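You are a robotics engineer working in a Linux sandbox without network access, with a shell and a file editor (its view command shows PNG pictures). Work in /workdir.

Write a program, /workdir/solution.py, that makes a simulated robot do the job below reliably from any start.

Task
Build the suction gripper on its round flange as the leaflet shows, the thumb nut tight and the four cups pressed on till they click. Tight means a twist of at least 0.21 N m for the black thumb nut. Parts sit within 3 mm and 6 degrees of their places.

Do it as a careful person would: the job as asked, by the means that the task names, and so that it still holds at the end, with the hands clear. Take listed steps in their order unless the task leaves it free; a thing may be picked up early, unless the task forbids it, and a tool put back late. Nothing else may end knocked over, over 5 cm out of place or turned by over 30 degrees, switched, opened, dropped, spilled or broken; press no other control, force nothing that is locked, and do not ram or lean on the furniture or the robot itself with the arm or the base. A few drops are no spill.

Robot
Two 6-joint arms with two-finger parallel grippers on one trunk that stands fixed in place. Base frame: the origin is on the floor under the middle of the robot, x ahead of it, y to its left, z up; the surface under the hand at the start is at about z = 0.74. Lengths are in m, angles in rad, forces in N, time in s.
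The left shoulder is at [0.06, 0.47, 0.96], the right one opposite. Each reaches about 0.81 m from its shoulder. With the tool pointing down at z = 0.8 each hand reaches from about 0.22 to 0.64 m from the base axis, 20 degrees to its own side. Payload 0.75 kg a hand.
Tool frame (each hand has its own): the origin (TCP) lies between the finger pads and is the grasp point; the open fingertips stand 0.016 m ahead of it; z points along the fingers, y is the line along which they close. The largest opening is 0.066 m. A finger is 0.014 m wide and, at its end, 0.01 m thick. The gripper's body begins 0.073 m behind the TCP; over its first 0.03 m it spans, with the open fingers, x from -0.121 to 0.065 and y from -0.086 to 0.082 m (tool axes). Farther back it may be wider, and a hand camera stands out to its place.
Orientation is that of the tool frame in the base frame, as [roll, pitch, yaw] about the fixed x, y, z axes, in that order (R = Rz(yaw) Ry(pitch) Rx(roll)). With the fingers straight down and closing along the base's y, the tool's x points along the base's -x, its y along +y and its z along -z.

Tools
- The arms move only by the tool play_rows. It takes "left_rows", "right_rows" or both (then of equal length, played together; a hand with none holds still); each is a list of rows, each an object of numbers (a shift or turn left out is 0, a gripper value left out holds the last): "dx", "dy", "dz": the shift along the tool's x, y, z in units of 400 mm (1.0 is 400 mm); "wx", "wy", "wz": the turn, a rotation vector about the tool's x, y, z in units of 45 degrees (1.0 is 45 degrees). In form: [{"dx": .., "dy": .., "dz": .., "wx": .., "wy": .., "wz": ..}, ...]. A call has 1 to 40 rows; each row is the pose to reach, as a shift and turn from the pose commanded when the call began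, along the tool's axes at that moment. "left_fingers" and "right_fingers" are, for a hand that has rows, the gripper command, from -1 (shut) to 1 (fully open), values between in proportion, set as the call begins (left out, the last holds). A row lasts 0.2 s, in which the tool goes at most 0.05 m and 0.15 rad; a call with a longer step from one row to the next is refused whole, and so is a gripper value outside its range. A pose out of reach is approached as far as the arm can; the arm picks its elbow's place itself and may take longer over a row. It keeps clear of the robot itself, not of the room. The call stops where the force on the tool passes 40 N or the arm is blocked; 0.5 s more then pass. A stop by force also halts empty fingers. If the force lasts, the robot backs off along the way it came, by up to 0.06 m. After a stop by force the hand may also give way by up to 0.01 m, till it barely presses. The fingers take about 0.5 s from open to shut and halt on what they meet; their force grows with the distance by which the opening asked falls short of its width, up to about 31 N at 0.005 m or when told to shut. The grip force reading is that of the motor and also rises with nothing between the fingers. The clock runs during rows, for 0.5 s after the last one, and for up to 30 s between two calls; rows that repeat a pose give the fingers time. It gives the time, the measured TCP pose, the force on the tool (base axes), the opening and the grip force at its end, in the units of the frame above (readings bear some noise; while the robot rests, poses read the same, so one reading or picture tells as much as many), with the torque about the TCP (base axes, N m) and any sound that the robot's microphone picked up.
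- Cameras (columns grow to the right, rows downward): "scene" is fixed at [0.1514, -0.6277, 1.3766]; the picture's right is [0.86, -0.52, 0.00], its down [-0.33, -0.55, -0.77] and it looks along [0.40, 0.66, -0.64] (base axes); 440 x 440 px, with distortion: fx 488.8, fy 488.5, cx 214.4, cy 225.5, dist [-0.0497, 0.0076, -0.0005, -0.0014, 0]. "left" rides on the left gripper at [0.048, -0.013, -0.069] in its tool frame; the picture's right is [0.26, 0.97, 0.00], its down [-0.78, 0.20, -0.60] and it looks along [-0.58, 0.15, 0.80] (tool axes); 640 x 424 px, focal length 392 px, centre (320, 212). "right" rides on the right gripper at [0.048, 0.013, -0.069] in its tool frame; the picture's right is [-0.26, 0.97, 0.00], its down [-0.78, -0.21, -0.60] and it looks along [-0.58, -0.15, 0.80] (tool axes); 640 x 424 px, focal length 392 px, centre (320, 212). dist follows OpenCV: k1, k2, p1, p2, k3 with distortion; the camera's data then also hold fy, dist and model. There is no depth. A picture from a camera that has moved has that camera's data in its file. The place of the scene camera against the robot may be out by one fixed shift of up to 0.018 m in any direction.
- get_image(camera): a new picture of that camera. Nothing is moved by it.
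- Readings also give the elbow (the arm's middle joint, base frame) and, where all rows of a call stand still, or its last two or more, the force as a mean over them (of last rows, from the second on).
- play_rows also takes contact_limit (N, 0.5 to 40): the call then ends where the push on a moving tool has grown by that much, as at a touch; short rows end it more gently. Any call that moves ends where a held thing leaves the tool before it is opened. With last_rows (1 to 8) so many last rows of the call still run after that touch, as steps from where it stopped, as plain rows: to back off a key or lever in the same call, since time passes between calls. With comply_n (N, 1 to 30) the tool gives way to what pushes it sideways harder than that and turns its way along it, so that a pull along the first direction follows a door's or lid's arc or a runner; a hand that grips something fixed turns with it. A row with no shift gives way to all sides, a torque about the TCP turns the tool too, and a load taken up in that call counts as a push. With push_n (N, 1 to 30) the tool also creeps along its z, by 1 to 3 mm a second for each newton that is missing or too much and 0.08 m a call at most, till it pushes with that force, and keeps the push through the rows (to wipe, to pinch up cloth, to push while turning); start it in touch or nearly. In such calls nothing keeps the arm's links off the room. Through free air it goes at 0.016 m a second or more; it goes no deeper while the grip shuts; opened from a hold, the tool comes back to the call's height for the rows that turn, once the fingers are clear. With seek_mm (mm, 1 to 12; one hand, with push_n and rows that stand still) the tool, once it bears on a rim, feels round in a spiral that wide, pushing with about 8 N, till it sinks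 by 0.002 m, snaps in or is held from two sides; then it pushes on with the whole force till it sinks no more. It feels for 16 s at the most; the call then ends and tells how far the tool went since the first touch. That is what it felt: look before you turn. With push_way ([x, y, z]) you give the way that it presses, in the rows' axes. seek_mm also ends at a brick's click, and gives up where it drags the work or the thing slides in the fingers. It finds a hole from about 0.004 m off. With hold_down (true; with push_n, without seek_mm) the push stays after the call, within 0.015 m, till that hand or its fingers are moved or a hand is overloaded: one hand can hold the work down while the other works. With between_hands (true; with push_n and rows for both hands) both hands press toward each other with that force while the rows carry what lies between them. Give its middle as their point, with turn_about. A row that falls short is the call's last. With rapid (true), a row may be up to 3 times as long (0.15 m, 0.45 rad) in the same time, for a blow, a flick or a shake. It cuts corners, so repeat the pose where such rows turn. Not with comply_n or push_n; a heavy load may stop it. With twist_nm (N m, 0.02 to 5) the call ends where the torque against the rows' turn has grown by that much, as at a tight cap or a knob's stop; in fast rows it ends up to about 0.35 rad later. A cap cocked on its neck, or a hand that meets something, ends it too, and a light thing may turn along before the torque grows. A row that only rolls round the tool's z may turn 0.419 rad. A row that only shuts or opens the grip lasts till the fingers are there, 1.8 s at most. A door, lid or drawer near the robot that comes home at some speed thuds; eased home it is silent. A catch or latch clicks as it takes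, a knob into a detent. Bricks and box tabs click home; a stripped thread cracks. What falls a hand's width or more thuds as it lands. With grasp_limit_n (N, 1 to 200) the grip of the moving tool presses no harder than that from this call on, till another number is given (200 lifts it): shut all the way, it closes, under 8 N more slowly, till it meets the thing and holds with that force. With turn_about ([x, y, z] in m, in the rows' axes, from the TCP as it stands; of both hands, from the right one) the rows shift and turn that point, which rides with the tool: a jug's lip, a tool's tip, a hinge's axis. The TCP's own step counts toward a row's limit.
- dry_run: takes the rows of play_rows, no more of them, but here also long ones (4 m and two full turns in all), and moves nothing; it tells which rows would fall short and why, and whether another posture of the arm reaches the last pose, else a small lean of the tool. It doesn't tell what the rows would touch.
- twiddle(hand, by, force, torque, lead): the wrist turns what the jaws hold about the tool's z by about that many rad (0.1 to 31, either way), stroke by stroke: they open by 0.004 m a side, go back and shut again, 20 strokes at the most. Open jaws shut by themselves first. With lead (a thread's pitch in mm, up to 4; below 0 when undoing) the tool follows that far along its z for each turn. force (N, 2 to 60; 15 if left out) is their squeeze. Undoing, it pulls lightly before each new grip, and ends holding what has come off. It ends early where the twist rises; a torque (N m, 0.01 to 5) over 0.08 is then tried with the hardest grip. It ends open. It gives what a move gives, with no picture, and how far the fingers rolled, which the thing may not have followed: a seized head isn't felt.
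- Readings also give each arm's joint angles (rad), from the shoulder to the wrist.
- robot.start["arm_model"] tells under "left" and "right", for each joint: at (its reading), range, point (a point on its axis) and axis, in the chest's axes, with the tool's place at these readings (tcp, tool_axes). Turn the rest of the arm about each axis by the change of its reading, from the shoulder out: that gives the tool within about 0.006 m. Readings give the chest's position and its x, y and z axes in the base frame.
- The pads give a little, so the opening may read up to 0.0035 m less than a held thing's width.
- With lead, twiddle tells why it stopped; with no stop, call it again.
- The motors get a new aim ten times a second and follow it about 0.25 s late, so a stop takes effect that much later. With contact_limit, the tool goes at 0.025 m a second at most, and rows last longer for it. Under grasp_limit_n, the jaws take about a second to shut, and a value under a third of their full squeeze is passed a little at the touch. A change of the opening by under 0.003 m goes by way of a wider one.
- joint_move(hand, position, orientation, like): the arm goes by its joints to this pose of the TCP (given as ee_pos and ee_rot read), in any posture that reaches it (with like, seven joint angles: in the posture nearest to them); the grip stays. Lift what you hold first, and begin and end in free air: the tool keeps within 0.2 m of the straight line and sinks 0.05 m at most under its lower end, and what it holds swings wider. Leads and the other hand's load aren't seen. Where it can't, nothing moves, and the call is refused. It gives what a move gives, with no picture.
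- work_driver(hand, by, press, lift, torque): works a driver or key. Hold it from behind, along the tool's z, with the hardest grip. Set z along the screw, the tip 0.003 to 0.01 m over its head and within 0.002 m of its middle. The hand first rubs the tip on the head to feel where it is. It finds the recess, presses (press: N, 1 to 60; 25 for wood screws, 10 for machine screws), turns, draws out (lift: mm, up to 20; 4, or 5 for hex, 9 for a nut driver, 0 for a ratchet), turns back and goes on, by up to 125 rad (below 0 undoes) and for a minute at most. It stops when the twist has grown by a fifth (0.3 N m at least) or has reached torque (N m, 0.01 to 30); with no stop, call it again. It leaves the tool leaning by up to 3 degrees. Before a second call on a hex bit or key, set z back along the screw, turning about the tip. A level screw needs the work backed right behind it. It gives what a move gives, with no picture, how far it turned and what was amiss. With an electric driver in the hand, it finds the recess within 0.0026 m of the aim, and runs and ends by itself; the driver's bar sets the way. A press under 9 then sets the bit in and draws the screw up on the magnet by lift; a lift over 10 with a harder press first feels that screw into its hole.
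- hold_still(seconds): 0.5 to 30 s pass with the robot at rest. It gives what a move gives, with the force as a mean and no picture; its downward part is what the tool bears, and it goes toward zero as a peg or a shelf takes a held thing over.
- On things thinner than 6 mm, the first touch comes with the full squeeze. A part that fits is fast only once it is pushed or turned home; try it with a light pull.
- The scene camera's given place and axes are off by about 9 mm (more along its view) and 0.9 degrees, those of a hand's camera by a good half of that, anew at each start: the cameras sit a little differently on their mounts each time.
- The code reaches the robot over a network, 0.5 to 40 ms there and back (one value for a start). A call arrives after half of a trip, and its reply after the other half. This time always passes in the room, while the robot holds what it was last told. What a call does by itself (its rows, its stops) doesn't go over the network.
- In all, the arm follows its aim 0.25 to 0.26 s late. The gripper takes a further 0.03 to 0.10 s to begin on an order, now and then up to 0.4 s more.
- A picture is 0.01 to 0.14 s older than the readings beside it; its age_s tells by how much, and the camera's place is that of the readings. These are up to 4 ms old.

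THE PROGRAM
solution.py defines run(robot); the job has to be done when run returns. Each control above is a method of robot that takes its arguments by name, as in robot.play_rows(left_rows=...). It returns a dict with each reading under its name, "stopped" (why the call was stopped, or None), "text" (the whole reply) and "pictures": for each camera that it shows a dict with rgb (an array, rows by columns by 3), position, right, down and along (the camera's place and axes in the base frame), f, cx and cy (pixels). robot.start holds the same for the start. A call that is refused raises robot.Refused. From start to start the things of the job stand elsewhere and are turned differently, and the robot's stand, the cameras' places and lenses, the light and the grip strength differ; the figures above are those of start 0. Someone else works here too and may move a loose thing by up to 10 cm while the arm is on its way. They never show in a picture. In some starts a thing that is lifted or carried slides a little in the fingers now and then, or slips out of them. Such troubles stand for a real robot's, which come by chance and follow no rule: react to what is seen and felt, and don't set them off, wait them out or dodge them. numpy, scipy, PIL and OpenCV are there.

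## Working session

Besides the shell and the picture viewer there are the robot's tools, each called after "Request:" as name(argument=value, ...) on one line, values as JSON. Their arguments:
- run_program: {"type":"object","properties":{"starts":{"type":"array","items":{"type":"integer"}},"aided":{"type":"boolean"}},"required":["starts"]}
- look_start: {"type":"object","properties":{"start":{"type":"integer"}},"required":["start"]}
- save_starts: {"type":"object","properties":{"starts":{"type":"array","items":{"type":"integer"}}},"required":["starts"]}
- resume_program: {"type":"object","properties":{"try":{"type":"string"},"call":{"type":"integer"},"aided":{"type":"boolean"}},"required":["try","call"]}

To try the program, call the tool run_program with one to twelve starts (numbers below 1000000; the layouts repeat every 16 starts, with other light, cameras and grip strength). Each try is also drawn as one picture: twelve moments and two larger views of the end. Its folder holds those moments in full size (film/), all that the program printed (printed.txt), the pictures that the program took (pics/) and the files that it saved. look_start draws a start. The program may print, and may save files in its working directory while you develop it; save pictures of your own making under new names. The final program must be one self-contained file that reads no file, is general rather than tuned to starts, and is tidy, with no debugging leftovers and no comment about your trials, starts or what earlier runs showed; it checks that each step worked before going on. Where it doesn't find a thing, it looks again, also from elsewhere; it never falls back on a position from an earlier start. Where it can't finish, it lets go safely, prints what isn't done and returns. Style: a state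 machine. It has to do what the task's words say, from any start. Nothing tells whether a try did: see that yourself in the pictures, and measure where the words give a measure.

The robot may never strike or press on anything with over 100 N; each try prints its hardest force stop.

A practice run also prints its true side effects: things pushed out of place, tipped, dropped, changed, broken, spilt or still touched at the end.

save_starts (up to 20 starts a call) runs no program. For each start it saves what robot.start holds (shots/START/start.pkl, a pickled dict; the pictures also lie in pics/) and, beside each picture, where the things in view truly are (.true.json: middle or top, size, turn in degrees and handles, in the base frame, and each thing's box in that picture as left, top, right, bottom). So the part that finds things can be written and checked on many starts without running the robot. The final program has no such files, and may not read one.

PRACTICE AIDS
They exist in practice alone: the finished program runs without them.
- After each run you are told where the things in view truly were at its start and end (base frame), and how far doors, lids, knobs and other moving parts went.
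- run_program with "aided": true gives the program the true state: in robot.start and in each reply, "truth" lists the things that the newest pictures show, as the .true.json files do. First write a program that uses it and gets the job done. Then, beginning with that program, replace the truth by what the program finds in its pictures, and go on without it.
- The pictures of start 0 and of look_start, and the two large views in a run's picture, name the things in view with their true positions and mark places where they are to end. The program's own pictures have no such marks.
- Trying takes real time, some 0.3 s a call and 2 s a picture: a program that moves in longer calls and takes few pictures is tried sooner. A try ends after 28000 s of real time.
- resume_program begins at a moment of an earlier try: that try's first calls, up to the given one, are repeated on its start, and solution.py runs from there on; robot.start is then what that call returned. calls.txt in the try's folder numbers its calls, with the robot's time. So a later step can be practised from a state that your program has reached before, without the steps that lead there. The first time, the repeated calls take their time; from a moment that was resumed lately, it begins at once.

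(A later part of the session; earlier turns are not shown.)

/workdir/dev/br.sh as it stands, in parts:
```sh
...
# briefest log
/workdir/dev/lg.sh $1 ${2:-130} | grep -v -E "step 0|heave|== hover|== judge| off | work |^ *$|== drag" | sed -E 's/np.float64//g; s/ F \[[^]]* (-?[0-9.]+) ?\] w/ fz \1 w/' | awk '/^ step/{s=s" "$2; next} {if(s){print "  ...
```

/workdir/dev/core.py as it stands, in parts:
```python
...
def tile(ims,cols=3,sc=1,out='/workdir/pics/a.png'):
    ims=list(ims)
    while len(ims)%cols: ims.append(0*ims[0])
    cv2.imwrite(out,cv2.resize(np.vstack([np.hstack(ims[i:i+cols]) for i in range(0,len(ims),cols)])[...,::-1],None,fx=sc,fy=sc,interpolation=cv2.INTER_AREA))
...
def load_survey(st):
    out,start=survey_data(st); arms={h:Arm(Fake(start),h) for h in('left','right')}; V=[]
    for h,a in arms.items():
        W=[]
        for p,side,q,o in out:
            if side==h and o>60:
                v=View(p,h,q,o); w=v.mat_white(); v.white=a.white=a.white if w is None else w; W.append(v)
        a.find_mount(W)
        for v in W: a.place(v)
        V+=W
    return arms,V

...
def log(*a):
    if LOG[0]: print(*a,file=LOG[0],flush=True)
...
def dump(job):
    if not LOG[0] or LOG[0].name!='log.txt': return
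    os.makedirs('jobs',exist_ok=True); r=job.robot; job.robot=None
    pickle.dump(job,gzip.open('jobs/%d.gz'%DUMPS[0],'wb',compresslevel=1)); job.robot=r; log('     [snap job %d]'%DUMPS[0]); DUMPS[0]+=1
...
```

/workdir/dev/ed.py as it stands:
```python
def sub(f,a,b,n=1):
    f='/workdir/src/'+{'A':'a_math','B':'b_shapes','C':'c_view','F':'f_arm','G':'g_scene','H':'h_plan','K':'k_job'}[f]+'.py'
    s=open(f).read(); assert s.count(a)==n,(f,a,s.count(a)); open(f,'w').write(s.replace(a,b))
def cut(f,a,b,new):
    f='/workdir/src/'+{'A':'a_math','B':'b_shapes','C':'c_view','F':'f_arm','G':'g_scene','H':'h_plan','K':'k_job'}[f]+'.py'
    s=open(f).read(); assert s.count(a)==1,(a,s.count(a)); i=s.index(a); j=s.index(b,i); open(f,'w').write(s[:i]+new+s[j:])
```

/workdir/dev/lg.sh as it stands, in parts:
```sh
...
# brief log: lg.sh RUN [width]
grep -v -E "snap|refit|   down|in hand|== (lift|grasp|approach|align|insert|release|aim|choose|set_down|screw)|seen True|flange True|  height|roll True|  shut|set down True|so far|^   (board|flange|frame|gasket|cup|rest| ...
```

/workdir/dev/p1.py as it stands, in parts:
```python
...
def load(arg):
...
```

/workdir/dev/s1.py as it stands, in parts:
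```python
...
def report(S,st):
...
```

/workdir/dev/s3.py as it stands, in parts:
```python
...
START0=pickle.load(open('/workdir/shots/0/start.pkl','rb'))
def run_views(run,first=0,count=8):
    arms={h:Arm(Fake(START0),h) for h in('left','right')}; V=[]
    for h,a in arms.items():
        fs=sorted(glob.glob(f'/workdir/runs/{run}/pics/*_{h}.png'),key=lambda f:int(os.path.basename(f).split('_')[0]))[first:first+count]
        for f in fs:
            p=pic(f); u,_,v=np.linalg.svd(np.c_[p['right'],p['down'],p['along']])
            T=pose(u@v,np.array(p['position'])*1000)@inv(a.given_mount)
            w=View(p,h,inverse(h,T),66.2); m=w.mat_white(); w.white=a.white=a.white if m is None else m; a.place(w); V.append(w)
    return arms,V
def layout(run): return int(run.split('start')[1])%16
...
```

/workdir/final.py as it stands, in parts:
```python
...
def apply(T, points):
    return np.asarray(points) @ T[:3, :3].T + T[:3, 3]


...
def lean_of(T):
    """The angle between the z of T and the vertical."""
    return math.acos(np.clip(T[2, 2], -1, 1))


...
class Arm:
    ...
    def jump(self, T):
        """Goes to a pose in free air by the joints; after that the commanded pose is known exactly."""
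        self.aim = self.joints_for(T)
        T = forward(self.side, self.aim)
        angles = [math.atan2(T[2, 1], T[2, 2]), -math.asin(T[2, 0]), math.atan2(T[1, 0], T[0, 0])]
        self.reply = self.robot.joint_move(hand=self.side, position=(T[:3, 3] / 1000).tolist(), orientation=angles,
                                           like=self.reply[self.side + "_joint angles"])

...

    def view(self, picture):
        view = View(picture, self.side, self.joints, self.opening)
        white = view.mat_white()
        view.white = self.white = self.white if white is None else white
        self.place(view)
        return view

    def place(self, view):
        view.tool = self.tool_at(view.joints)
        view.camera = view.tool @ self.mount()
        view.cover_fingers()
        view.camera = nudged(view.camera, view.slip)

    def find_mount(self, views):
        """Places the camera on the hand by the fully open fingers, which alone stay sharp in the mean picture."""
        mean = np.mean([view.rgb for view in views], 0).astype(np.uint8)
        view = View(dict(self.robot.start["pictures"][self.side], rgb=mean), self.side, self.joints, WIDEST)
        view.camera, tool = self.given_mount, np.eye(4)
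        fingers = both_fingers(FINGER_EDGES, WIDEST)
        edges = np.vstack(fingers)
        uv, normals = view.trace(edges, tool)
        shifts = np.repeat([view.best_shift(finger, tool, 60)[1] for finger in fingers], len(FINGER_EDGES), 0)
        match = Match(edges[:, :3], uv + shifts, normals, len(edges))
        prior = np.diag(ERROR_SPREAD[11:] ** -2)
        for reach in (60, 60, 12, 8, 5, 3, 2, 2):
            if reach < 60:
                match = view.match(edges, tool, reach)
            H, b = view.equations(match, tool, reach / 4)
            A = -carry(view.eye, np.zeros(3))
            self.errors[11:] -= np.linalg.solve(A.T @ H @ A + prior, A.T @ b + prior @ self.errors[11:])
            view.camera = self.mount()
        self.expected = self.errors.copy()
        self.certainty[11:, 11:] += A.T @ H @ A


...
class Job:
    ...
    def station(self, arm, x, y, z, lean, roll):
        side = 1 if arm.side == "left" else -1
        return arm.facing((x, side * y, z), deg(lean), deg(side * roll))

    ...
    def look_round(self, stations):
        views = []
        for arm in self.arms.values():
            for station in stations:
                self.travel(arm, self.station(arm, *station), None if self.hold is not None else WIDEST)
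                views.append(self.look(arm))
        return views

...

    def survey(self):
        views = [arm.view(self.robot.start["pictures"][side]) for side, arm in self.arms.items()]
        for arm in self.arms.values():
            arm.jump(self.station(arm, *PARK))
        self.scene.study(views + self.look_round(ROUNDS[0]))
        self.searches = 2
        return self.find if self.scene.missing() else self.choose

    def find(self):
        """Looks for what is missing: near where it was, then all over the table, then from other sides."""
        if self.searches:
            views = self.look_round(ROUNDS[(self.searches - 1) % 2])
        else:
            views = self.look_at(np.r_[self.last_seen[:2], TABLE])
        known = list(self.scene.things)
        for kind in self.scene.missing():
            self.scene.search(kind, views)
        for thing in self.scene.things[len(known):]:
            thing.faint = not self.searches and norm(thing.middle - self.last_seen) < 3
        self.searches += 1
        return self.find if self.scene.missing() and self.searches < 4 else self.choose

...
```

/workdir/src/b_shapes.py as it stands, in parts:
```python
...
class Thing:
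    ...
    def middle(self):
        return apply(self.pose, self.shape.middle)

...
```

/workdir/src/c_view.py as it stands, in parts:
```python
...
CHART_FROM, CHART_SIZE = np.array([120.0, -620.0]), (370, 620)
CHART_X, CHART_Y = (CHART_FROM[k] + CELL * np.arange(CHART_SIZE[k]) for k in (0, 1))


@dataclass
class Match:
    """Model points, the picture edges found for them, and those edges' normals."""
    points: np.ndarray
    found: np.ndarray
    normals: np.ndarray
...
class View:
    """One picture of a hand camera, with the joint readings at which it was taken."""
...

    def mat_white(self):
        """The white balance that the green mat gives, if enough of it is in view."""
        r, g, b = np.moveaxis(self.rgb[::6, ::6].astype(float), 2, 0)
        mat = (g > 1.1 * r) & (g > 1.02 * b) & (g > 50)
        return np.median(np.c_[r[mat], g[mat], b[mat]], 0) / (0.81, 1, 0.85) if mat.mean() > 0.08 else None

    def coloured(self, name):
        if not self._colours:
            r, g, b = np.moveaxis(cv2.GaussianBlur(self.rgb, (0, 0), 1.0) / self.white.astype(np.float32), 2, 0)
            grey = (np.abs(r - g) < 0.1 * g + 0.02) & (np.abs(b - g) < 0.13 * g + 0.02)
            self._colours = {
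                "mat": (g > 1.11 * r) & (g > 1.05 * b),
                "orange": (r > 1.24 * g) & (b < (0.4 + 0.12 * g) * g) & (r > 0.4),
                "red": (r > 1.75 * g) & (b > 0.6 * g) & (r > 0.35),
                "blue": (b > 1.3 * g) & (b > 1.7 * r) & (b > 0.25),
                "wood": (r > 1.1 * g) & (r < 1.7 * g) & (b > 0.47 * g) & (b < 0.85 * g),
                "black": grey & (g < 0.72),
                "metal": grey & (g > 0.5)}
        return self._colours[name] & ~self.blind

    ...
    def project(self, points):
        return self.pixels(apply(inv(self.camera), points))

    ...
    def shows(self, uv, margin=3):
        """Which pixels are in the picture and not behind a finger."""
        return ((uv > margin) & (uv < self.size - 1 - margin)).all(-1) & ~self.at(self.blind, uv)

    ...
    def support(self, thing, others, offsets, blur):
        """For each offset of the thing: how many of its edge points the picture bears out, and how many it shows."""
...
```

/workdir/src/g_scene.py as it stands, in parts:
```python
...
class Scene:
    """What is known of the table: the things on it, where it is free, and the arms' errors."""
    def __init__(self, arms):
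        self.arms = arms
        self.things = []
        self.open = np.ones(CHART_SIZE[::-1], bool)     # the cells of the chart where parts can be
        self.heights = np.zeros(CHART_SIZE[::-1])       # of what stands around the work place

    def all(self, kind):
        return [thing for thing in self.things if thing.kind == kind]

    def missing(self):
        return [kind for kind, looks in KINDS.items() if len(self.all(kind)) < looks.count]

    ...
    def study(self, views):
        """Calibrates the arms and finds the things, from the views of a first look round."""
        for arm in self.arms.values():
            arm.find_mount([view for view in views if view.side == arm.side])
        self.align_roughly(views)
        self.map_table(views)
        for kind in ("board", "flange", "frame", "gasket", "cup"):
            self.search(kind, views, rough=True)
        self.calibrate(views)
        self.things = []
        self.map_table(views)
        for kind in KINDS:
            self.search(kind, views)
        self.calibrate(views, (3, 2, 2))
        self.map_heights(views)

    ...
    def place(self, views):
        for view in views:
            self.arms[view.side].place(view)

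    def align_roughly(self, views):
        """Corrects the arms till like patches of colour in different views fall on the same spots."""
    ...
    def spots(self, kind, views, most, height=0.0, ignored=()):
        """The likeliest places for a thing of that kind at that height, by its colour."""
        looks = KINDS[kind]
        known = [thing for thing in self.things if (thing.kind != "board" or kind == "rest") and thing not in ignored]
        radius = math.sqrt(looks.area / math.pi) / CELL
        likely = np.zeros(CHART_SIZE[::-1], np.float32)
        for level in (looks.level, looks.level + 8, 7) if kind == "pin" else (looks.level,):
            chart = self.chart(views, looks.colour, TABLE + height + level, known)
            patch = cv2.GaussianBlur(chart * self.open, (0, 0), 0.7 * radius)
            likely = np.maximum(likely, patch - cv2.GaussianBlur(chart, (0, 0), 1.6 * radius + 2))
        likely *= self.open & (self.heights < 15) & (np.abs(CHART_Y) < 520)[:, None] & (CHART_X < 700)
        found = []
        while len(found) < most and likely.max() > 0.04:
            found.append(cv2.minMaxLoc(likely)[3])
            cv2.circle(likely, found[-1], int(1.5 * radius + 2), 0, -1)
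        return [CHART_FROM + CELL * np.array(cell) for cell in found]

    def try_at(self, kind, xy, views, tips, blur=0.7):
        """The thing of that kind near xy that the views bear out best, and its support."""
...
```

```bash
cd /workdir/dev; export OMP_NUM_THREADS=1 OPENBLAS_NUM_THREADS=1; cp -r ../src ../src_024; python3 - <<'E'
from ed import *
cut('C','    def mat_white(self):','    def coloured(self, name):','''    def sample(self):
        """The colours of some pixels all over the picture."""
        return cv2.blur(self.rgb, (5, 5))[::6, ::6][~self.blind[::6, ::6]] + 1.0

    def balance(self, white):
        """Refines that guess of the white by the mat, if enough of it is in view."""
        pixels = self.sample()
        mat = pixels[(norm(hue(pixels) - hue(white * MAT), axis=1) < 0.12) & (pixels[:, 1] > 0.35 * white[1])]
        self.white, self._colours = np.median(mat, 0) / MAT if len(mat) > 600 else white, {}

''')
sub('C','''CHART_X, CHART_Y = (CHART_FROM[k] + CELL * np.arange(CHART_SIZE[k]) for k in (0, 1))

''','''CHART_X, CHART_Y = (CHART_FROM[k] + CELL * np.arange(CHART_SIZE[k]) for k in (0, 1))
MAT = np.array([0.81, 1.0, 0.85])   # the colour of the mat against a grey that is as light


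def hue(rgb):
    return np.log(rgb[..., ::2] / rgb[..., 1:2])

''')
cut('F','    def view(self, picture):','    def place(self, view):','''    def view(self, picture):
        view = View(picture, self.side, self.joints, self.opening)
        self.place(view)
        view.balance(self.white)
        self.white = view.white
        return view

''')
sub('F','''    def find_mount(self, views):''','''    def find_white(self, views):
        """Takes the commonest colour in the views for that of the mat."""
        pixels = np.vstack([view.sample() for view in views])
        pixels = pixels[pixels[:, 1] > 0.5 * np.median(pixels[:, 1])]
        hues = hue(pixels)
        commonest = max(hues[::50], key=lambda trial: (norm(hues - trial, axis=1) < 0.06).sum())
        self.white = np.median(pixels[norm(hues - commonest, axis=1) < 0.1], 0) / MAT
        for view in views:
            view.balance(self.white)

    def find_mount(self, views):''')
sub('F','''        view.camera, tool = self.given_mount, np.eye(4)
''','''        view.camera, tool = self.given_mount, np.eye(4)
        self.errors, self.certainty = np.zeros(len(ERROR_SPREAD)), np.diag(ERROR_SPREAD ** -2)
''')
sub('G','''        for arm in self.arms.values():
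            arm.find_mount([view for view in views if view.side == arm.side])
        self.align_roughly(views)
''','''        self.things = []
        for view in views:
            view.slip = np.zeros(6)
        for arm in self.arms.values():
            own = [view for view in views if view.side == arm.side]
            arm.find_white(own)
            arm.find_mount(own)
        self.align_roughly(views)
''')
sub('G','''        self.things = []
        for view in views:
            view.slip''','''        self.things, self.heights = [], np.zeros_like(self.heights)
        for view in views:
            view.slip''')
cut('K','    def survey(self):','    def find(self):','''    def survey(self):
        """Looks round the table, a second time from other sides if a thing is missing."""
        views = [arm.view(self.robot.start["pictures"][side]) for side, arm in self.arms.items()]
        for arm in self.arms.values():
            arm.jump(self.station(arm, *PARK))
        for stations in ROUNDS:
            views += self.look_round(stations)
            self.scene.study(views)
            for t in self.scene.things: log('  ', t.kind, t.middle.round(1), 'lean %.0f' % math.degrees(lean_of(t.pose)))  # dev
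            if not self.scene.missing():
                break
        return self.choose

''')
E
sed -i 's/w=View(p,h,inverse(h,T),66.2); m=w.mat_white(); w.white=a.white=a.white if m is None else m; a.place(w); V.append(w)/p["rgb"]=spoil(p["rgb"],h) if spoil else p["rgb"]; w=View(p,h,inverse(h,T),66.2); a.place(w); V.append(w)/; s/def run_views(run,first=0,count=8)/def run_views(run,first=0,count=8,spoil=None)/' s3.py
sed -i 's/v=View(p,h,q,o); w=v.mat_white(); v.white=a.white=a.white if w is None else w; W.append(v)/v=View(p,h,q,o); W.append(v)/' core.py
python3 s3.py 024_start63 024_start62
```

```text
24s 024_start63 15 n=11 sc 0.9996 [-4.2 -1.1] boa 0.00 0.1|fla 0.00 0.4|fra 0.00 0.3|gas 0.00 0.4|cup 0.00 0.3|cup 0.00 0.4|cup 0.00 0.3|cup 0.00 0.4|res 0.00 0.2|nut 0.00 0.2|was 0.00 0.0
    left [3.7 1.2 1.4] [-0.3 -0.   0.8 -0.  -0.1 -1.7  0.6  0.2] [ 8.7  0.5 -8.7] [-0.6 -0.5 -0.5]
    right [-3.8 -1.2  1.3] [-0.2  0.1  1.7  0.  -0.  -3.6 -3.1  2.3] [ 1.7 -3.3 -7.2] [0.1 0.1 0.2]
24s 024_start62 14 n=13 sc 0.9977 [2.  2.2] boa 0.00 0.2|fla 0.00 0.2|fra 0.00 0.8|gas 0.00 0.2|cup 0.00 0.4|cup 0.00 0.3|cup 0.00 0.3|cup 0.00 0.2 T72/70|res 0.00 0.1|nut 0.00 0.1|was 0.00 0.1|pin 0.00 0.3|pin 0.00 0.6
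    left [1.2 0.3 1.5] [ 0.1  0.   0.3 -0.1 -0.  -1.4  0.9  1.1] [ 1.  -3.3 -7.3] [ 0.1  0.1 -0.2]
    right [-1.2 -0.3  1.7] [-0.1  0.1  0.5 -0.1 -0.  -2.1  0.7 -0.8] [-2.6 -0.8 -0.1] [-0.2 -0.3 -0.2]
```

```bash
cd /workdir/dev; export OMP_NUM_THREADS=1 OPENBLAS_NUM_THREADS=1; cat > s6.py <<'E'
from s3 import *
run=sys.argv[1]
arms,V=run_views(run); S=Scene(arms); S.study(V); pickle.dump((S,V),open('/tmp/sv.pkl','wb'))
E
python3 s6.py 024_start63; cat > s7.py <<'E'
from s3 import *
S,V=pickle.load(open('/tmp/sv.pkl','rb'))
print([s.round() for s in S.spots('pin',V,10)])
ims=[]
for xy in ((273,137),(424,113)):
    t,sc=S.try_at('pin',np.array(xy,float),V,(0,)); print(t.middle,sc)
    for v in V:
        uv=v.project(t.middle)
        if v.shows(uv[None],25)[0]:
            u,w=uv.astype(int); im=v.rgb[w-24:w+24,u-24:u+24]; bal=np.clip(im/v.white*140,0,255).astype(np.uint8); m=np.dstack([v.coloured('metal')[w-24:w+24,u-24:u+24]*255]*3).astype(np.uint8)
            ims.append(cv2.resize(np.vstack([im,bal,m]),None,fx=3,fy=3,interpolation=cv2.INTER_NEAREST)); print(v.side,v.white.round(),'%.2f'%support(t,[v],S.things)[0], (cv2.GaussianBlur(v.rgb,(0,0),1)[tuple(v.project(apply(t.pose,(0,0,30))).round().astype(int)[::-1])]/v.white).round(2))
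tile(ims,len(ims),1)
E
python3 s7.py
```

```text
[array([ 408., -492.]), array([688., 216.]), array([ 410., -502.]), array([ 400., -504.]), array([424., 112.]), array([ 416., -512.]), array([660., 258.]), array([ 392., -244.]), array([366.,  76.]), array([692., 270.])]
[272.713 136.029 755.045] 0.642365146668792
left [163. 209. 254.] 0.62 [1.33 1.21 0.99]
left [138. 179. 216.] 0.64 [1.42 1.42 1.17]
right [181. 176. 188.] 0.49 [1.2  1.31 1.2 ]
right [164. 163. 172.] 0.57 [1.13 1.18 1.12]
[423.302 113.247 755.027] 0.6513652365239422
left [115. 154. 184.] 0.55 [1.23 1.25 1.18]
left [138. 179. 216.] 0.61 [1.36 1.39 1.17]
left [151. 196. 236.] 0.61 [1.37 1.3  1.08]
left [115. 156. 185.] 0.53 [1.32 1.32 1.26]
left [152. 194. 235.] 0.61 [1.15 1.23 1.08]
right [164. 163. 172.] 0.58 [1.09 1.17 1.09]
```

View /workdir/pics/a.png

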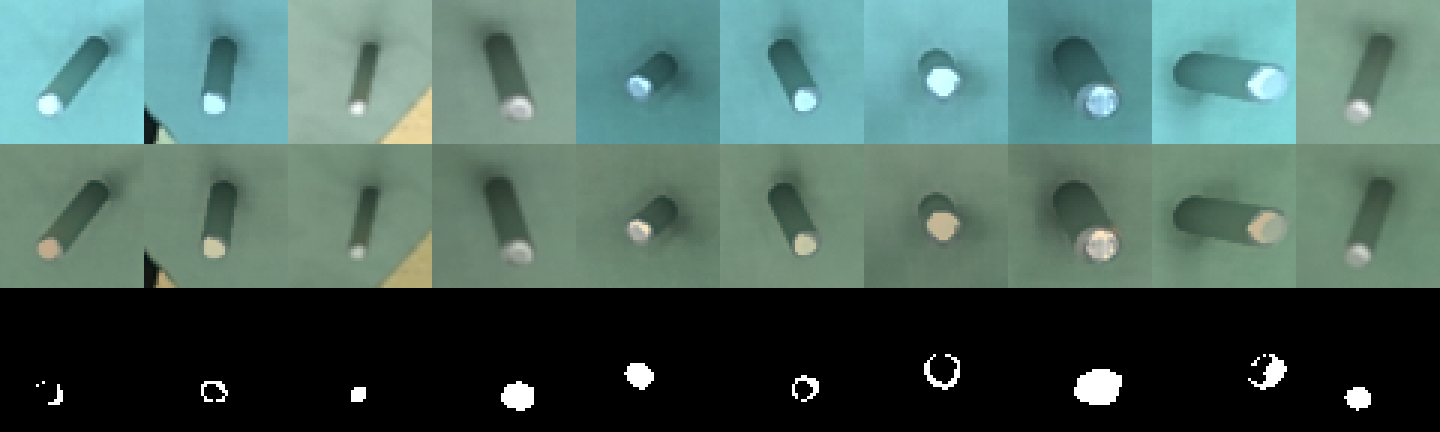

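```bash
cd /workdir/dev; export OMP_NUM_THREADS=1 OPENBLAS_NUM_THREADS=1; python3 - <<'E'
from ed import *
sub('C','''            r, g, b = np.moveaxis(cv2.GaussianBlur(self.rgb, (0, 0), 1.0) / self.white.astype(np.float32), 2, 0)
''','''            levels = self.rgb / self.white.astype(np.float32)
            levels = np.where(self.rgb > 247, np.maximum.reduce(cv2.split(levels))[..., None], levels)  # overexposed
            r, g, b = cv2.split(cv2.GaussianBlur(levels, (0, 0), 1.0))
''')
sub('G','''        likely *= self.open & (self.heights < 15) & (np.abs(CHART_Y) < 520)[:, None] & (CHART_X < 700)
''','''        aside = np.maximum(np.abs(CHART_Y)[:, None] - 430, CHART_X - 630)
        likely *= (self.open & (self.heights < 15)) * np.interp(aside, (0, 20, 80, 90), (1, 0.5, 0.5, 0))
''')
E
cat > s8.py <<'E'
from s3 import *
rng=np.random.default_rng(1)
def spoiler(gain,blur,noise,sides=('left','right')):
    def f(im,h):
        if h not in sides: return im
        x=im.astype(np.float32)
        if blur: x=cv2.GaussianBlur(x,(0,0),blur)
        x=x*np.array(gain)+rng.normal(0,noise,x.shape)
        return np.clip(x,0,255).astype(np.uint8)
    return f
CASES=dict(none=((1,1,1),0,0),warm=((1.25,1,.78),0,0),cold=((.78,1,1.22),0,0),green=((.85,1.1,.85),0,0),pink=((1.15,.9,1.15),0,0),dark=((.5,.5,.5),0,3),light=((1.45,1.45,1.45),0,0),blur=((1,1,1),1.5,1),noise=((1,1,1),0,9))
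for arg in sys.argv[1:]:
    run,cs=arg.split(':')
    for c in (CASES if cs=='all' else cs.split(',')):
        arms,V=run_views(run,spoil=spoiler(*CASES[c])); S=Scene(arms); t=time.time()
        try:
            S.study(V); print(c,'%.0fs'%(time.time()-t),run,S.missing(),end=' ')
            for th in S.things: th.score=support(th,V,S.things)[0]
            report(S,layout(run))
        except Exception as e: print(c,run,'ERR',repr(e))
E
(python3 s8.py 024_start63:none 024_start62:all > /tmp/o1 &  python3 s8.py 024_start54:all >/tmp/o2; wait); cat /tmp/o1 /tmp/o2 | sed 's/ 0\./ ./g'
```

```text
none 23s 024_start63 [] 15 n=13 sc .9996 [-4.1 -1. ] boa .83 .1|fla .87 .4|fra .72 .3|gas .86 .4|cup .81 .3|cup .85 .4|cup .81 .3|cup .82 .4|res .80 .2|nut .78 .2|was .87 .0|pin .64 .4|pin .64 .3
none 22s 024_start62 [] 14 n=13 sc .9977 [2.  2.2] boa .83 .2|fla .89 .2|fra .74 .8|gas .85 .2|cup .77 .4|cup .82 .3|cup .84 .3|cup .68 .2 T72/70|res .81 .1|nut .80 .1|was .86 .1|pin .61 .3|pin .63 .6
warm 22s 024_start62 [] 14 n=13 sc .9981 [2.  2.2] boa .84 .2|fla .88 .2|fra .73 .8|gas .86 .1|cup .78 .3|cup .84 .3|cup .76 .2|cup .69 .2 T71/70|res .81 .1|nut .79 .1|was .86 .2|pin .61 .3|pin .62 .6
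cold 19s 024_start62 [] 14 n=13 sc .9976 [2.  2.1] boa .83 .2|fla .88 .2|fra .74 .8|gas .84 .2|cup .77 .4|cup .81 .3|cup .83 .3|cup .68 .3 T72/70|res .80 .1|nut .79 .1|was .86 .1|pin .61 .3|pin .63 .6
green 23s 024_start62 [] 14 n=13 sc .9977 [2.  2.2] boa .83 .2|fla .88 .2|fra .74 .8|gas .84 .2|cup .77 .4|cup .81 .3|cup .84 .3|cup .68 .3 T72/70|res .80 .1|nut .79 .1|was .86 .1|pin .63 .6|pin .60 .3
pink 21s 024_start62 [] 14 n=13 sc .9978 [2.  2.1] boa .84 .2|fla .88 .2|fra .74 .8|gas .86 .2|cup .78 .4|cup .84 .3|cup .81 .3|cup .69 .2 T72/70|res .81 .1|nut .79 .1|was .86 .1|pin .61 .3|pin .63 .6
dark 25s 024_start62 [] 14 n=13 sc .9977 [2.  2.3] boa .79 .2|fla .86 .2|fra .71 .8|gas .82 .2|cup .74 .3|cup .79 .3|cup .80 .3|cup .65 .2 T72/70|res .76 .1|nut .76 .1|was .84 .1|pin .57 .3|pin .58 .6
light 22s 024_start62 [] 14 n=13 sc .9986 [2.1 2.2] boa .82 .2|fla .85 .2|fra .74 .8|gas .85 .2|cup .78 .3|cup .74 .3|cup .74 .3|cup .67 .2 T72/70|res .73 .1|nut .80 .1|was .87 .2|pin .63 .3|pin .65 .5
blur 24s 024_start62 [] 14 n=13 sc .9981 [1.9 2.3] boa .75 .2|fla .84 .2|fra .69 1.0|gas .82 .3|cup .73 .4|cup .77 .3|cup .80 .3|cup .58 .2 T72/70|res .74 .1|nut .74 .2|was .84 .1|pin .51 .2|pin .52 .6
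noise 29s 024_start62 [] 14 n=13 sc .9978 [2.  2.2] boa .79 .2|fla .87 .2|fra .71 .8|gas .82 .2|cup .74 .5|cup .79 .3|cup .82 .3|cup .64 .3 T71/70|res .78 .1|nut .77 .1|was .85 .1|pin .61 .6|pin .58 .4
none 30s 024_start54 [] 6 n=13 sc .9998 [-0.3 -0.1] boa .86 .3|fla .85 .5|fra .74 .3|gas .86 .1|cup .85 .4|cup .82 .6|cup .74 .2 T147/147|cup .83 .3|res .80 .2|nut .79 .3|was .88 .1|pin .65 .5|pin .62 .2
warm 22s 024_start54 [] 6 n=13 sc 1.0000 [-0.3 -0.1] boa .86 .4|fla .85 .5|fra .74 .3|gas .87 .1|cup .83 .3|cup .85 .4|cup .81 .6|cup .73 .2 T148/147|res .81 .2|nut .79 .3|was .88 .1|pin .66 .5|pin .61 .2
cold 23s 024_start54 [] 6 n=13 sc .9997 [-0.2 -0. ] boa .86 .3|fla .85 .5|fra .75 .3|gas .85 .1|cup .84 .4|cup .82 .6|cup .73 .2 T147/147|cup .82 .3|res .79 .2|nut .78 .3|was .88 .1|pin .65 .5|pin .62 .2
green 26s 024_start54 [] 6 n=13 sc .9997 [-0.3 -0. ] boa .86 .3|fla .85 .5|fra .74 .3|gas .86 .1|cup .84 .4|cup .81 .6|cup .73 .2 T147/147|cup .83 .3|res .80 .2|nut .79 .3|was .88 .1|pin .65 .5|pin .61 .2
pink 27s 024_start54 [] 6 n=13 sc .9999 [-0.3 -0.1] boa .86 .3|fla .86 .5|fra .75 .3|gas .87 .1|cup .85 .4|cup .82 .6|cup .74 .2 T147/147|cup .83 .3|res .81 .2|nut .79 .3|was .88 .1|pin .66 .5|pin .62 .2
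dark 29s 024_start54 [] 6 n=13 sc .9998 [-0.3 -0.1] boa .82 .3|fla .83 .5|fra .72 .3|gas .83 .1|cup .82 .4|cup .77 .6|cup .70 .2 T148/147|cup .80 .3|res .77 .2|nut .77 .3|was .85 .1|pin .61 .5|pin .60 .2
light 22s 024_start54 [] 6 n=13 sc 1.0004 [-0.2 -0. ] boa .83 .3|fla .86 .5|fra .75 .3|gas .86 .1|cup .80 .4|cup .81 .6|cup .78 .4|cup .71 .3 T147/147|res .76 .2|nut .80 .3|was .89 .2|pin .68 .4|pin .62 .1
blur 29s 024_start54 [] 6 n=13 sc 1.0006 [-0.3  . ] boa .78 .3|fla .81 .7|fra .69 .3|gas .82 .1|cup .80 .5|cup .76 .7|cup .79 .4|cup .67 .3 T147/147|res .72 .2|nut .74 .3|was .84 .3|pin .52 .3|pin .58 .6
noise 29s 024_start54 [] 6 n=13 sc .9997 [-0.3 -0. ] boa .83 .3|fla .84 .5|fra .72 .3|gas .83 .1|cup .83 .3|cup .77 .7|cup .71 .2 T147/147|cup .81 .3|res .77 .2|nut .78 .3|was .86 .1|pin .62 .5|pin .62 .2
```

```bash
cd /workdir; grep -n -E "errand|CHECK|== (put_back|recover|draw_out|find)|slipped" runs/024_start54/log.txt | sed -E 's/np.float64//g' | cut -c1-130 | awk '/draw_out/{n++; next} {if(n){print "   draw_out x" n; n=0}; print}' | tail -48
```

```text
17:  errand l flange (540,206) cost 3.0 take 0.4 lean 7 open 16 slant 7 -> (array([285.,  10.]), 0)
111:  errand l pin    (389,93) cost 0.2 take 0.2 lean 0 open 16 slant 0 -> seat
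165:  CHECK [('pin', (0.2))]
168:  errand l pin    (419,2) cost 1.4 take 0.9 lean 15 open 16 slant 14 -> seat
219:  CHECK [('pin', (-0.2))]
222:  errand l gasket (296,266) cost 0.4 take 0.4 lean 0 open 16 slant 0 -> seat
278:  CHECK [('gasket', (0.9))]
282:  errand l frame  (554,9) cost 8.6 take 5.1 lean 29 open 15 slant 29 -> (array([455., 130.]), 0)
312:  errand l frame  (454,129) cost 0.3 take 0.3 lean 0 open 15 slant 0 -> seat
367:  CHECK [('frame', (0.5))]
370:  errand r washer (554,-171) cost 1.8 take 1.5 lean 7 open 16 slant 7 -> seat
423:  CHECK [('washer', (0.2))]
426:  errand r nut    (306,-158) cost 0.2 take 0.1 lean 0 open 16 slant 0 -> seat
476:  CHECK [('nut', (7.5))]
479:  errand none
568:  errand r cup    (428,-164) cost 0.0 take 0.0 lean 0 open 16 slant 0 -> seat
   draw_out x3
713:  CHECK [('cup', (0.0))]
716:  errand r cup    (294,-255) cost 0.3 take 0.1 lean 7 open 16 slant 7 -> seat
   draw_out x6
917:== put_back 811 t 1299
932:  errand r cup    (291,-253) cost 0.3 take 0.1 lean 7 open 16 slant 7 -> seat
979:  CHECK [('cup', (0.0))]
982:  errand r cup    (377,-31) cost 0.8 take 0.6 lean 7 open 16 slant 7 -> seat
1028:  CHECK [('cup', (-0.0))]
1035:  errand l cup    (404,-48) cost 23.1 take 11.1 lean 43 open 6 slant 127 -> (array([445., 120.]), 100)
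1039:== find 908 t 1455
1050:  errand r cup    (395,-44) cost 25.8 take 3.7 lean 30 open 16 slant 150 -> (array([ 295., -110.]), 100)
1078:== find 942 t 1543
1089:  errand r cup    (297,-117) cost 9.3 take 2.0 lean 14 open 0 slant 0 -> shove (array([ 299., -126.]), 0)
1103:== find 963 t 1615
1114:  errand r cup    (305,-148) cost 31.0 take 0.3 lean 9 open 16 slant 59 -> (array([ 295., -110.]), 100)
1142:== find 996 t 1684
1149:  errand r cup    (293,-104) cost 5.5 take 3.6 lean 40 open 16 slant 29 -> seat
1161:  errand r cup    (295,-99) cost 5.9 take 4.0 lean 42 open 16 slant 29 -> seat
   draw_out x6
1333:== put_back 1149 t 1908
1346:== find 1163 t 1931
1357:  errand r cup    (285,-113) cost 32.0 take 2.0 lean 17 open 16 slant 59 -> (array([ 295., -100.]), 100)
1386:== find 1196 t 1996
1393:  errand r cup    (293,-92) cost 5.7 take 3.8 lean 41 open 16 slant 29 -> seat
1403:  errand r cup    (294,-87) cost 6.2 take 3.2 lean 35 open 16 slant 37 -> seat
1449:  CHECK [('cup', (0.1))]
1468:  CHECK [('frame', (1.2)), ('nut', (0.3)), ('cup', (-0.7)), ('cup', (-0.7)), ('cup', (-0.3)), ('cup', (-0.3))]
```

```bash
cd /workdir; cat dev/h1.py dev/h3.py
```

```text
from core import *
import sys
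ims=[]
for a in sys.argv[1:]:
  run,ns=a.split(':')
  for n in ns.split(','):
    v,th=load_snap(run,int(n)); t=th[-1]
    c=v.project(t.middle).astype(int); im=overlay(v,[t],3); r=105
    c=np.clip(c,r,v.size-r); ims.append(im[(c[1]-r)*3:(c[1]+r)*3,(c[0]-r)*3:(c[0]+r)*3])
tile(ims,3,.8)
from core import *
import sys,re
ims=[]
for a in sys.argv[1:]:
  run,ns=a.split(':')
  for n in ns.split(','):
    v,th=load_snap(run,int(n)); t=th[-1]; T0=t.pose.copy(); A=v.tool[:3,:3]; res=[]
    s0=support(t,[v],[t])[0]; cand=[]
    for tx in np.arange(-.36,.37,.09):
      for tilt in np.arange(-.36,.37,.09):
        piv=apply(T0,(0,0,27)); T=pose(None,piv)@pose(rot(A[:,1]*tilt+A[:,0]*tx))@pose(None,-piv)@T0; t.pose=T
        S=np.array([(x,y,z) for x in np.arange(-4.,5,1) for y in (-.5,0,.5) for z in np.arange(-8.,11)])@A.T
        sc=support(t,[v],[t],S,2.0); cand.append((sc.max(),shifted(T,S[sc.argmax()])))
    for _,T in sorted(cand,key=lambda c:-c[0])[:8]:
        t.pose=T; fit(t,[v],[t],np.array([3,1,5,.2,.2,.2]),axes=A); res.append((support(t,[v],[t])[0],t.pose.copy()))
    s,T=max(res,key=lambda r:r[0]); g=gap(inv(v.tool)@T0,inv(v.tool)@T); t.pose=T
    print(run,n,'sup %.2f -> %.2f'%(s0,s),'neck',g[:3].round(1),'axis',np.degrees(np.cross(A.T@T0[:3,2],A.T@T[:3,2])).round(1),'lip',apply(inv(v.tool)@T,(0,0,27)).round(1),'w %.1f'%v.opening)
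    c=v.project(t.middle).astype(int); im=cv2.resize(v.rgb,None,fx=3,fy=3,interpolation=cv2.INTER_CUBIC); dots(im,v.project(apply(T,v.facing(t)[:,:3])),(0,255,255),3,24); r=105
    c=np.clip(c,r,v.size-r); ims.append(im[(c[1]-r)*3:(c[1]+r)*3,(c[0]-r)*3:(c[0]+r)*3])
tile(ims[:6],3,.8)
```

```bash
cd /workdir; sed -n 568,790p runs/024_start54/log.txt | grep -v -E "refit|== |flange True" | sed -E 's/np.float64//g; s/ M \[[^]]*\]//; s/ +/ /g; s/ g [0-9]+//' | cut -c1-110 | head -130
```

```text
 errand r cup (428,-164) cost 0.0 take 0.0 lean 0 open 16 slant 0 -> seat
 seen True [-0.4 -0.2 -0.1] sup 0.77
 [snap 67]
 seen True [ 0.3 0.1 -0. ] sup 0.75
 [snap 68]
 down 10 [-1.1 -0. -0.9] fz 1.2
 down 3 [ 0.6 0.7 -0.7] fz 1.0
 down 0 [-0.5 -0.5 -1.2] fz 0.8
 shut [-0.2 -0.3 -1. ] F [-0.9 -1.4 -0.3] w 30.0
 in hand [ 0.027 0.034 -0.054 -0.002 0.014 0. ] w 30.0
 [snap 69]
 in hand [ 0.005 -0.022 -0.348 -0. -0.02 -0. ] w 29.9
 [snap 70]
 in hand [ 0.191 0.08 -0.442 0.001 0.014 -0. ] w 29.9
 [snap 71]
 down 6 [-0.6 0.9 -0.2] fz 1.6
 down 4 [ 1.2 -0.7 0.9] fz 1.7
 down 2.5 [-1.7 0.6 -0.9] fz 1.5
 down 2 [-1.1 -0.8 -0.2] fz -0.9
 down 2 [ 1.7 -0.3 -0.4] fz -0.5
 down 2 [-0.5 -0.2 -0.1] fz -0.1
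 step 0 [ 1.2 -0.4 12.1] F [-0.1 -1. 2. ] w 29.9 
 step 0 [ 0.6 -0.3 9.5] F [-0.4 -0.6 1.5] w 29.9 
 step 0 [ 0.6 -0.3 9.4] F [-1.4 -6.7 5.4] w 29.9 
 step 1 [ 1.2 -0.4 9.4] F [-0.5 -3.3 6. ] w 29.9 
 step 2 [-0.4 -1.1 7.9] F [0.7 0.4 3.3] w 29.9 
 step 0 [ 1.4 -0.2 6.8] F [-0.8 -1.6 4.4] w 29.9 
 step 0 [-0.4 -0.2 5.9] F [-3.1 -7.2 6.6] w 29.9 
 step 1 [-1.5 -0.8 -1.1] F [-1. -1.6 2.5] w 29.9 
 step 0 [-0.2 0.1 -1.3] F [-1.7 -2.9 6.1] w 29.9 
 step 1 [ 0.4 0.1 -1.4] F [-1.3 -1. 11.2] w 29.9 
 step 2 [ 0.4 0. -1.5] F [-2.2 -2.3 12.4] w 29.9 
 step 3 [ 1.1 0. -1.5] F [-0.8 1.7 20.4] w 29.9 
 step 4 [ 0.5 0.2 -1.7] F [-1.3 0.6 20.3] w 29.9 
 in hand [ 0.144 0.063 -0.54 -0. 0.004 0. ] w 29.9
 [snap 72]
 in hand [ 0.185 0.048 -0.535 -0.001 0.009 0. ] w 29.9
 [snap 73]
 down 6 [ 0.9 -1. 1.3] fz 1.4
 down 4 [-0.5 0.5 -0.2] fz 1.0
 down 2.5 [-0.9 0.5 -1.2] fz 0.6
 down 2 [ 1. -0.1 -0.9] fz -0.3
 down 2 [-0. -0.1 -0.7] fz -1.0
 step 0 [-0.7 -0.2 9.5] F [-1.2 -3. 3.4] w 29.9 
 step 0 [-0.4 -0.3 9.4] F [-1.9 -5. 7.8] w 29.9 
 step 1 [ 0.5 -0.4 9. ] F [-0.5 -2.8 6.6] w 29.9 
 step 2 [ 1.1 -0.7 9. ] F [-1.5 -1.7 9. ] w 29.9 
 step 3 [ 1.7 -0.7 8.9] F [-0.7 -0.9 11.5] w 29.9 
 step 4 [ 1. -1.6 5.5] F [0.6 0. 1.6] w 29.9 
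 step 0 [0.2 0.5 4.5] F [-1.4 -1. 1.2] w 29.9 
 step 0 [0.4 0.7 2.3] F [-1.2 -0.9 3.3] w 29.9 
 step 0 [0.4 0.7 0.8] F [-2.3 -0.9 3.7] w 29.9 
 step 0 [ 0.5 0.8 -0. ] F [-2.5 -1.8 5.1] w 29.9 
 step 1 [ 0.5 0.8 -1.2] F [-1.4 0.4 11.7] w 29.9 
 step 0 [ 0.5 0.8 -1.1] F [-1.4 -3.4 8. ] w 29.9 
 step 1 [ 0.4 0.7 -1.1] F [-1.2 -0.1 11.1] w 29.9 
 step 2 [ 0.5 0.5 -1.3] F [-0.2 2.3 20.2] w 29.9 
 step 3 [-0.1 0.6 -1.6] F [ 0.3 2.2 21.4] w 29.9 
 step 4 [ 0.4 0.7 -2.2] F [ 0.6 2.1 25.7] w 30.0 
 in hand [ 0.185 0.046 -1.071 -0.001 0.003 0. ] w 30.0
 [snap 74]
 in hand [ 0.14 0.033 -0.999 -0. 0.002 0. ] w 30.0
 [snap 75]
 down 6 [-0.5 0.2 -0.6] fz 0.0
 down 4 [ 0.7 -0.2 0.8] fz 1.0
 down 2.5 [-0.8 -0.1 -0.4] fz 0.1
 down 2 [ 0.4 -0.4 -0.1] fz -0.4
 down 2 [-0.8 0.5 -0.1] fz 0.2
 down 2 [0.7 0.1 0. ] fz 0.3
 step 0 [-0.4 -0.3 11.9] F [-0.4 -0.3 0.7] w 30.0 
 step 0 [-0.9 -0.3 9.1] F [-0.1 -2.7 3.1] w 30.0 
 step 0 [-0.6 -0.4 8.9] F [-1.3 -4.4 6.8] w 30.0 
 step 1 [ 1. -0.5 9. ] F [-0.6 -2.9 6.8] w 30.0 
 step 2 [ 0.7 -0.6 6.2] F [-0.5 -2.2 0.2] w 30.0 
 step 0 [-1. -0.5 2.3] F [-2. -4.5 0.8] w 30.0 
 step 0 [-0.7 -0.1 -0.7] F [-2.4 -4.8 2.1] w 30.0 
 step 0 [ 1.4 0.4 -1.3] F [-2.2 -4.5 6.7] w 30.0 
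 step 1 [ 1.4 0.2 -1.5] F [ 1.3 0.7 13.5] w 30.0 
 step 2 [ 1.3 0.1 -1.4] F [-1.2 -3.8 12.7] w 30.0 
 step 3 [ 1.4 -0. -1.6] F [-0.1 -1.3 18.7] w 30.0 
 step 4 [ 1.5 0. -2.1] F [-0.8 -2.2 21.2] w 30.0 
 in hand [ 0.129 0.031 -1.479 -0. -0.003 0. ] w 30.0
 [snap 76]
 in hand [ 0.149 0.02 -1.475 -0. -0.004 -0. ] w 30.0
 [snap 77]
 down 6 [ 0.6 -0.9 -0.9] fz 0.0
 down 4 [0.9 1. 0.9] fz 0.8
 down 2.5 [ 0.6 -1.3 1.4] fz 1.7
 down 2 [-0.8 0.5 -0.4] fz 0.7
 down 2 [-0.1 -0.2 -0.6] fz 0.7
 step 0 [ 1.9 1.1 12.1] F [ 0.2 -0.5 1.5] w 30.0 
 step 0 [-1.5 -0.6 8.6] F [-0.3 -2.8 -0.1] w 30.0 
 step 0 [-1.1 -1.1 7.1] F [-1.1 -4.7 4. ] w 30.0 
 step 0 [-0.1 -0.7 5.5] F [-0.6 -4.6 3.2] w 30.0 
 step 0 [-0.2 -0.4 1.7] F [-0.2 -3.2 0.9] w 30.0 
 step 0 [ 0.6 -0.3 0.3] F [ 0.1 -2.9 2.8] w 30.0 
 step 0 [ 0.3 0.2 -0.6] F [ 0.1 -1.2 2.2] w 30.0 
 step 0 [ 0.3 -0.1 -1.2] F [ 0.5 -2.2 6.1] w 30.0 
 step 1 [ 0.5 -0.2 -1.5] F [ 0.6 -1. 14.7] w 30.0 
 step 2 [ 0.3 -0.4 -1.5] F [-0.2 -2.6 14.4] w 30.0 
 step 3 [ 0.4 -0.4 -1.6] F [-1.8 -1.9 18.5] w 30.0 
 step 4 [ 0.3 1.5 -3. ] F [-0.5 -0.3 22.3] w 30.2 heard: snap
 work [-0.817 2.052 0.025 -0.006] sup 0.77
 [snap 78]
 [snap 79]
 [snap 80]
 height [-0.046 0.015 0.041 -0.001 0. -0. ] sup 0.81
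 CHECK [('cup', (0.0))]
 [snap job 10]
 errand r cup (294,-255) cost 0.3 take 0.1 lean 7 open 16 slant 7 -> seat
 seen True [ 0.1 0.2 -0. ] sup 0.79
 [snap 81]
 seen True [ 0.1 -0. -0. ] sup 0.78
 [snap 82]
 down 10 [ 1.2 0.6 -0.8] fz 1.7
 down 3 [ 0.1 -0.4 -0.1] fz 1.4
 down 0 [ 0.6 -0.4 0.3] fz 2.5
 shut [0.6 0.1 0.1] F [0.7 0. 0.8] w 30.1
 in hand [-0.588 0.01 -0.901 0.001 -0.034 0. ] w 30.1
 [snap 83]
 in hand [-0.059 0.067 -0.249 0.002 -0.018 0. ] w 30.0
 [snap 84]
 in hand [-0.077 0.059 -0.312 0.002 -0.021 0. ] w 30.0
 [snap 85]
 down 6 [-1.2 0.1 -1.1] fz 0.3
 down 4 [ 1.1 0.4 -0.6] fz 0.7
 down 2.5 [-0. -0.6 0.1] fz -1.6
 down 2 [-0.8 -0.3 0.8] fz -0.1
 down 2 [1.2 1.3 1.1] fz 0.8
 down 2 [-0.3 -0.5 0.6] fz 0.1
```

```bash
cd /workdir/dev; export OMP_NUM_THREADS=1 OPENBLAS_NUM_THREADS=1; python3 h3.py 024_start54:69,71,72,76,83,85,86,87,88,90,94; grep -n "snap 9[0-9]\]" ../runs/024_start54/log.txt | head -12
```

```text
024_start54 69 sup 0.81 -> 0.80 neck [-0.1  0.   0.1] axis [-0.4 -0.1  0. ] lip [ 1.5 -0.1  2. ] w 30.0
024_start54 71 sup 0.51 -> 0.75 neck [ 0.9  4.4 -2.5] axis [-9.7  0.   0.1] lip [ 1.7 -0.1  6.4] w 29.9
024_start54 72 sup 0.48 -> 0.72 neck [ 1.1  3.9 -2.4] axis [-8.3  1.2  0. ] lip [1.5 0.1 6.3] w 29.9
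024_start54 76 sup 0.56 -> 0.71 neck [ 1.6  2.1 -2.3] axis [-4.5  2.2 -0. ] lip [1.7 0.  5.3] w 30.0
024_start54 83 sup 0.67 -> 0.78 neck [ 2.2  1.2 -0.1] axis [-2.7  7.1 -0.4] lip [ 1.7 -0.1  2. ] w 30.1
024_start54 85 sup 0.34 -> 0.77 neck [0.7 3.2 0.5] axis [-6.3  5.6 -1. ] lip [1.1 0.3 3.4] w 30.0
024_start54 86 sup 0.56 -> 0.75 neck [ 0.3  4.3 -1.1] axis [-9.3  0.6 -1.2] lip [ 1.4 -0.1  3.5] w 30.0
024_start54 87 sup 0.53 -> 0.74 neck [ 1.9  2.1 -0.6] axis [-4.1  5.2 -0.5] lip [0.9 0.2 3.5] w 30.0
024_start54 88 sup 0.57 -> 0.75 neck [ 1.8  2.9 -1.1] axis [-6.5  5.7 -1. ] lip [ 0.9 -0.   3. ] w 30.1
024_start54 90 sup 0.68 -> 0.72 neck [-3.3  1.8  1.8] axis [-4.6 -4.8 -0.5] lip [-1.  -0.4  6.9] w 30.1
024_start54 94 sup 0.70 -> 0.78 neck [ 1.9  3.9 -2.8] axis [-8.3  0.8 -1. ] lip [ 1.6 -0.   1.7] w 30.1
835:     [snap 90]
839:     [snap 91]
865:     [snap 92]
869:     [snap 93]
891:     [snap 94]
895:     [snap 95]
921:     [snap 96]
929:     [snap 97]
935:     [snap 98]
937:     [snap 99]
```

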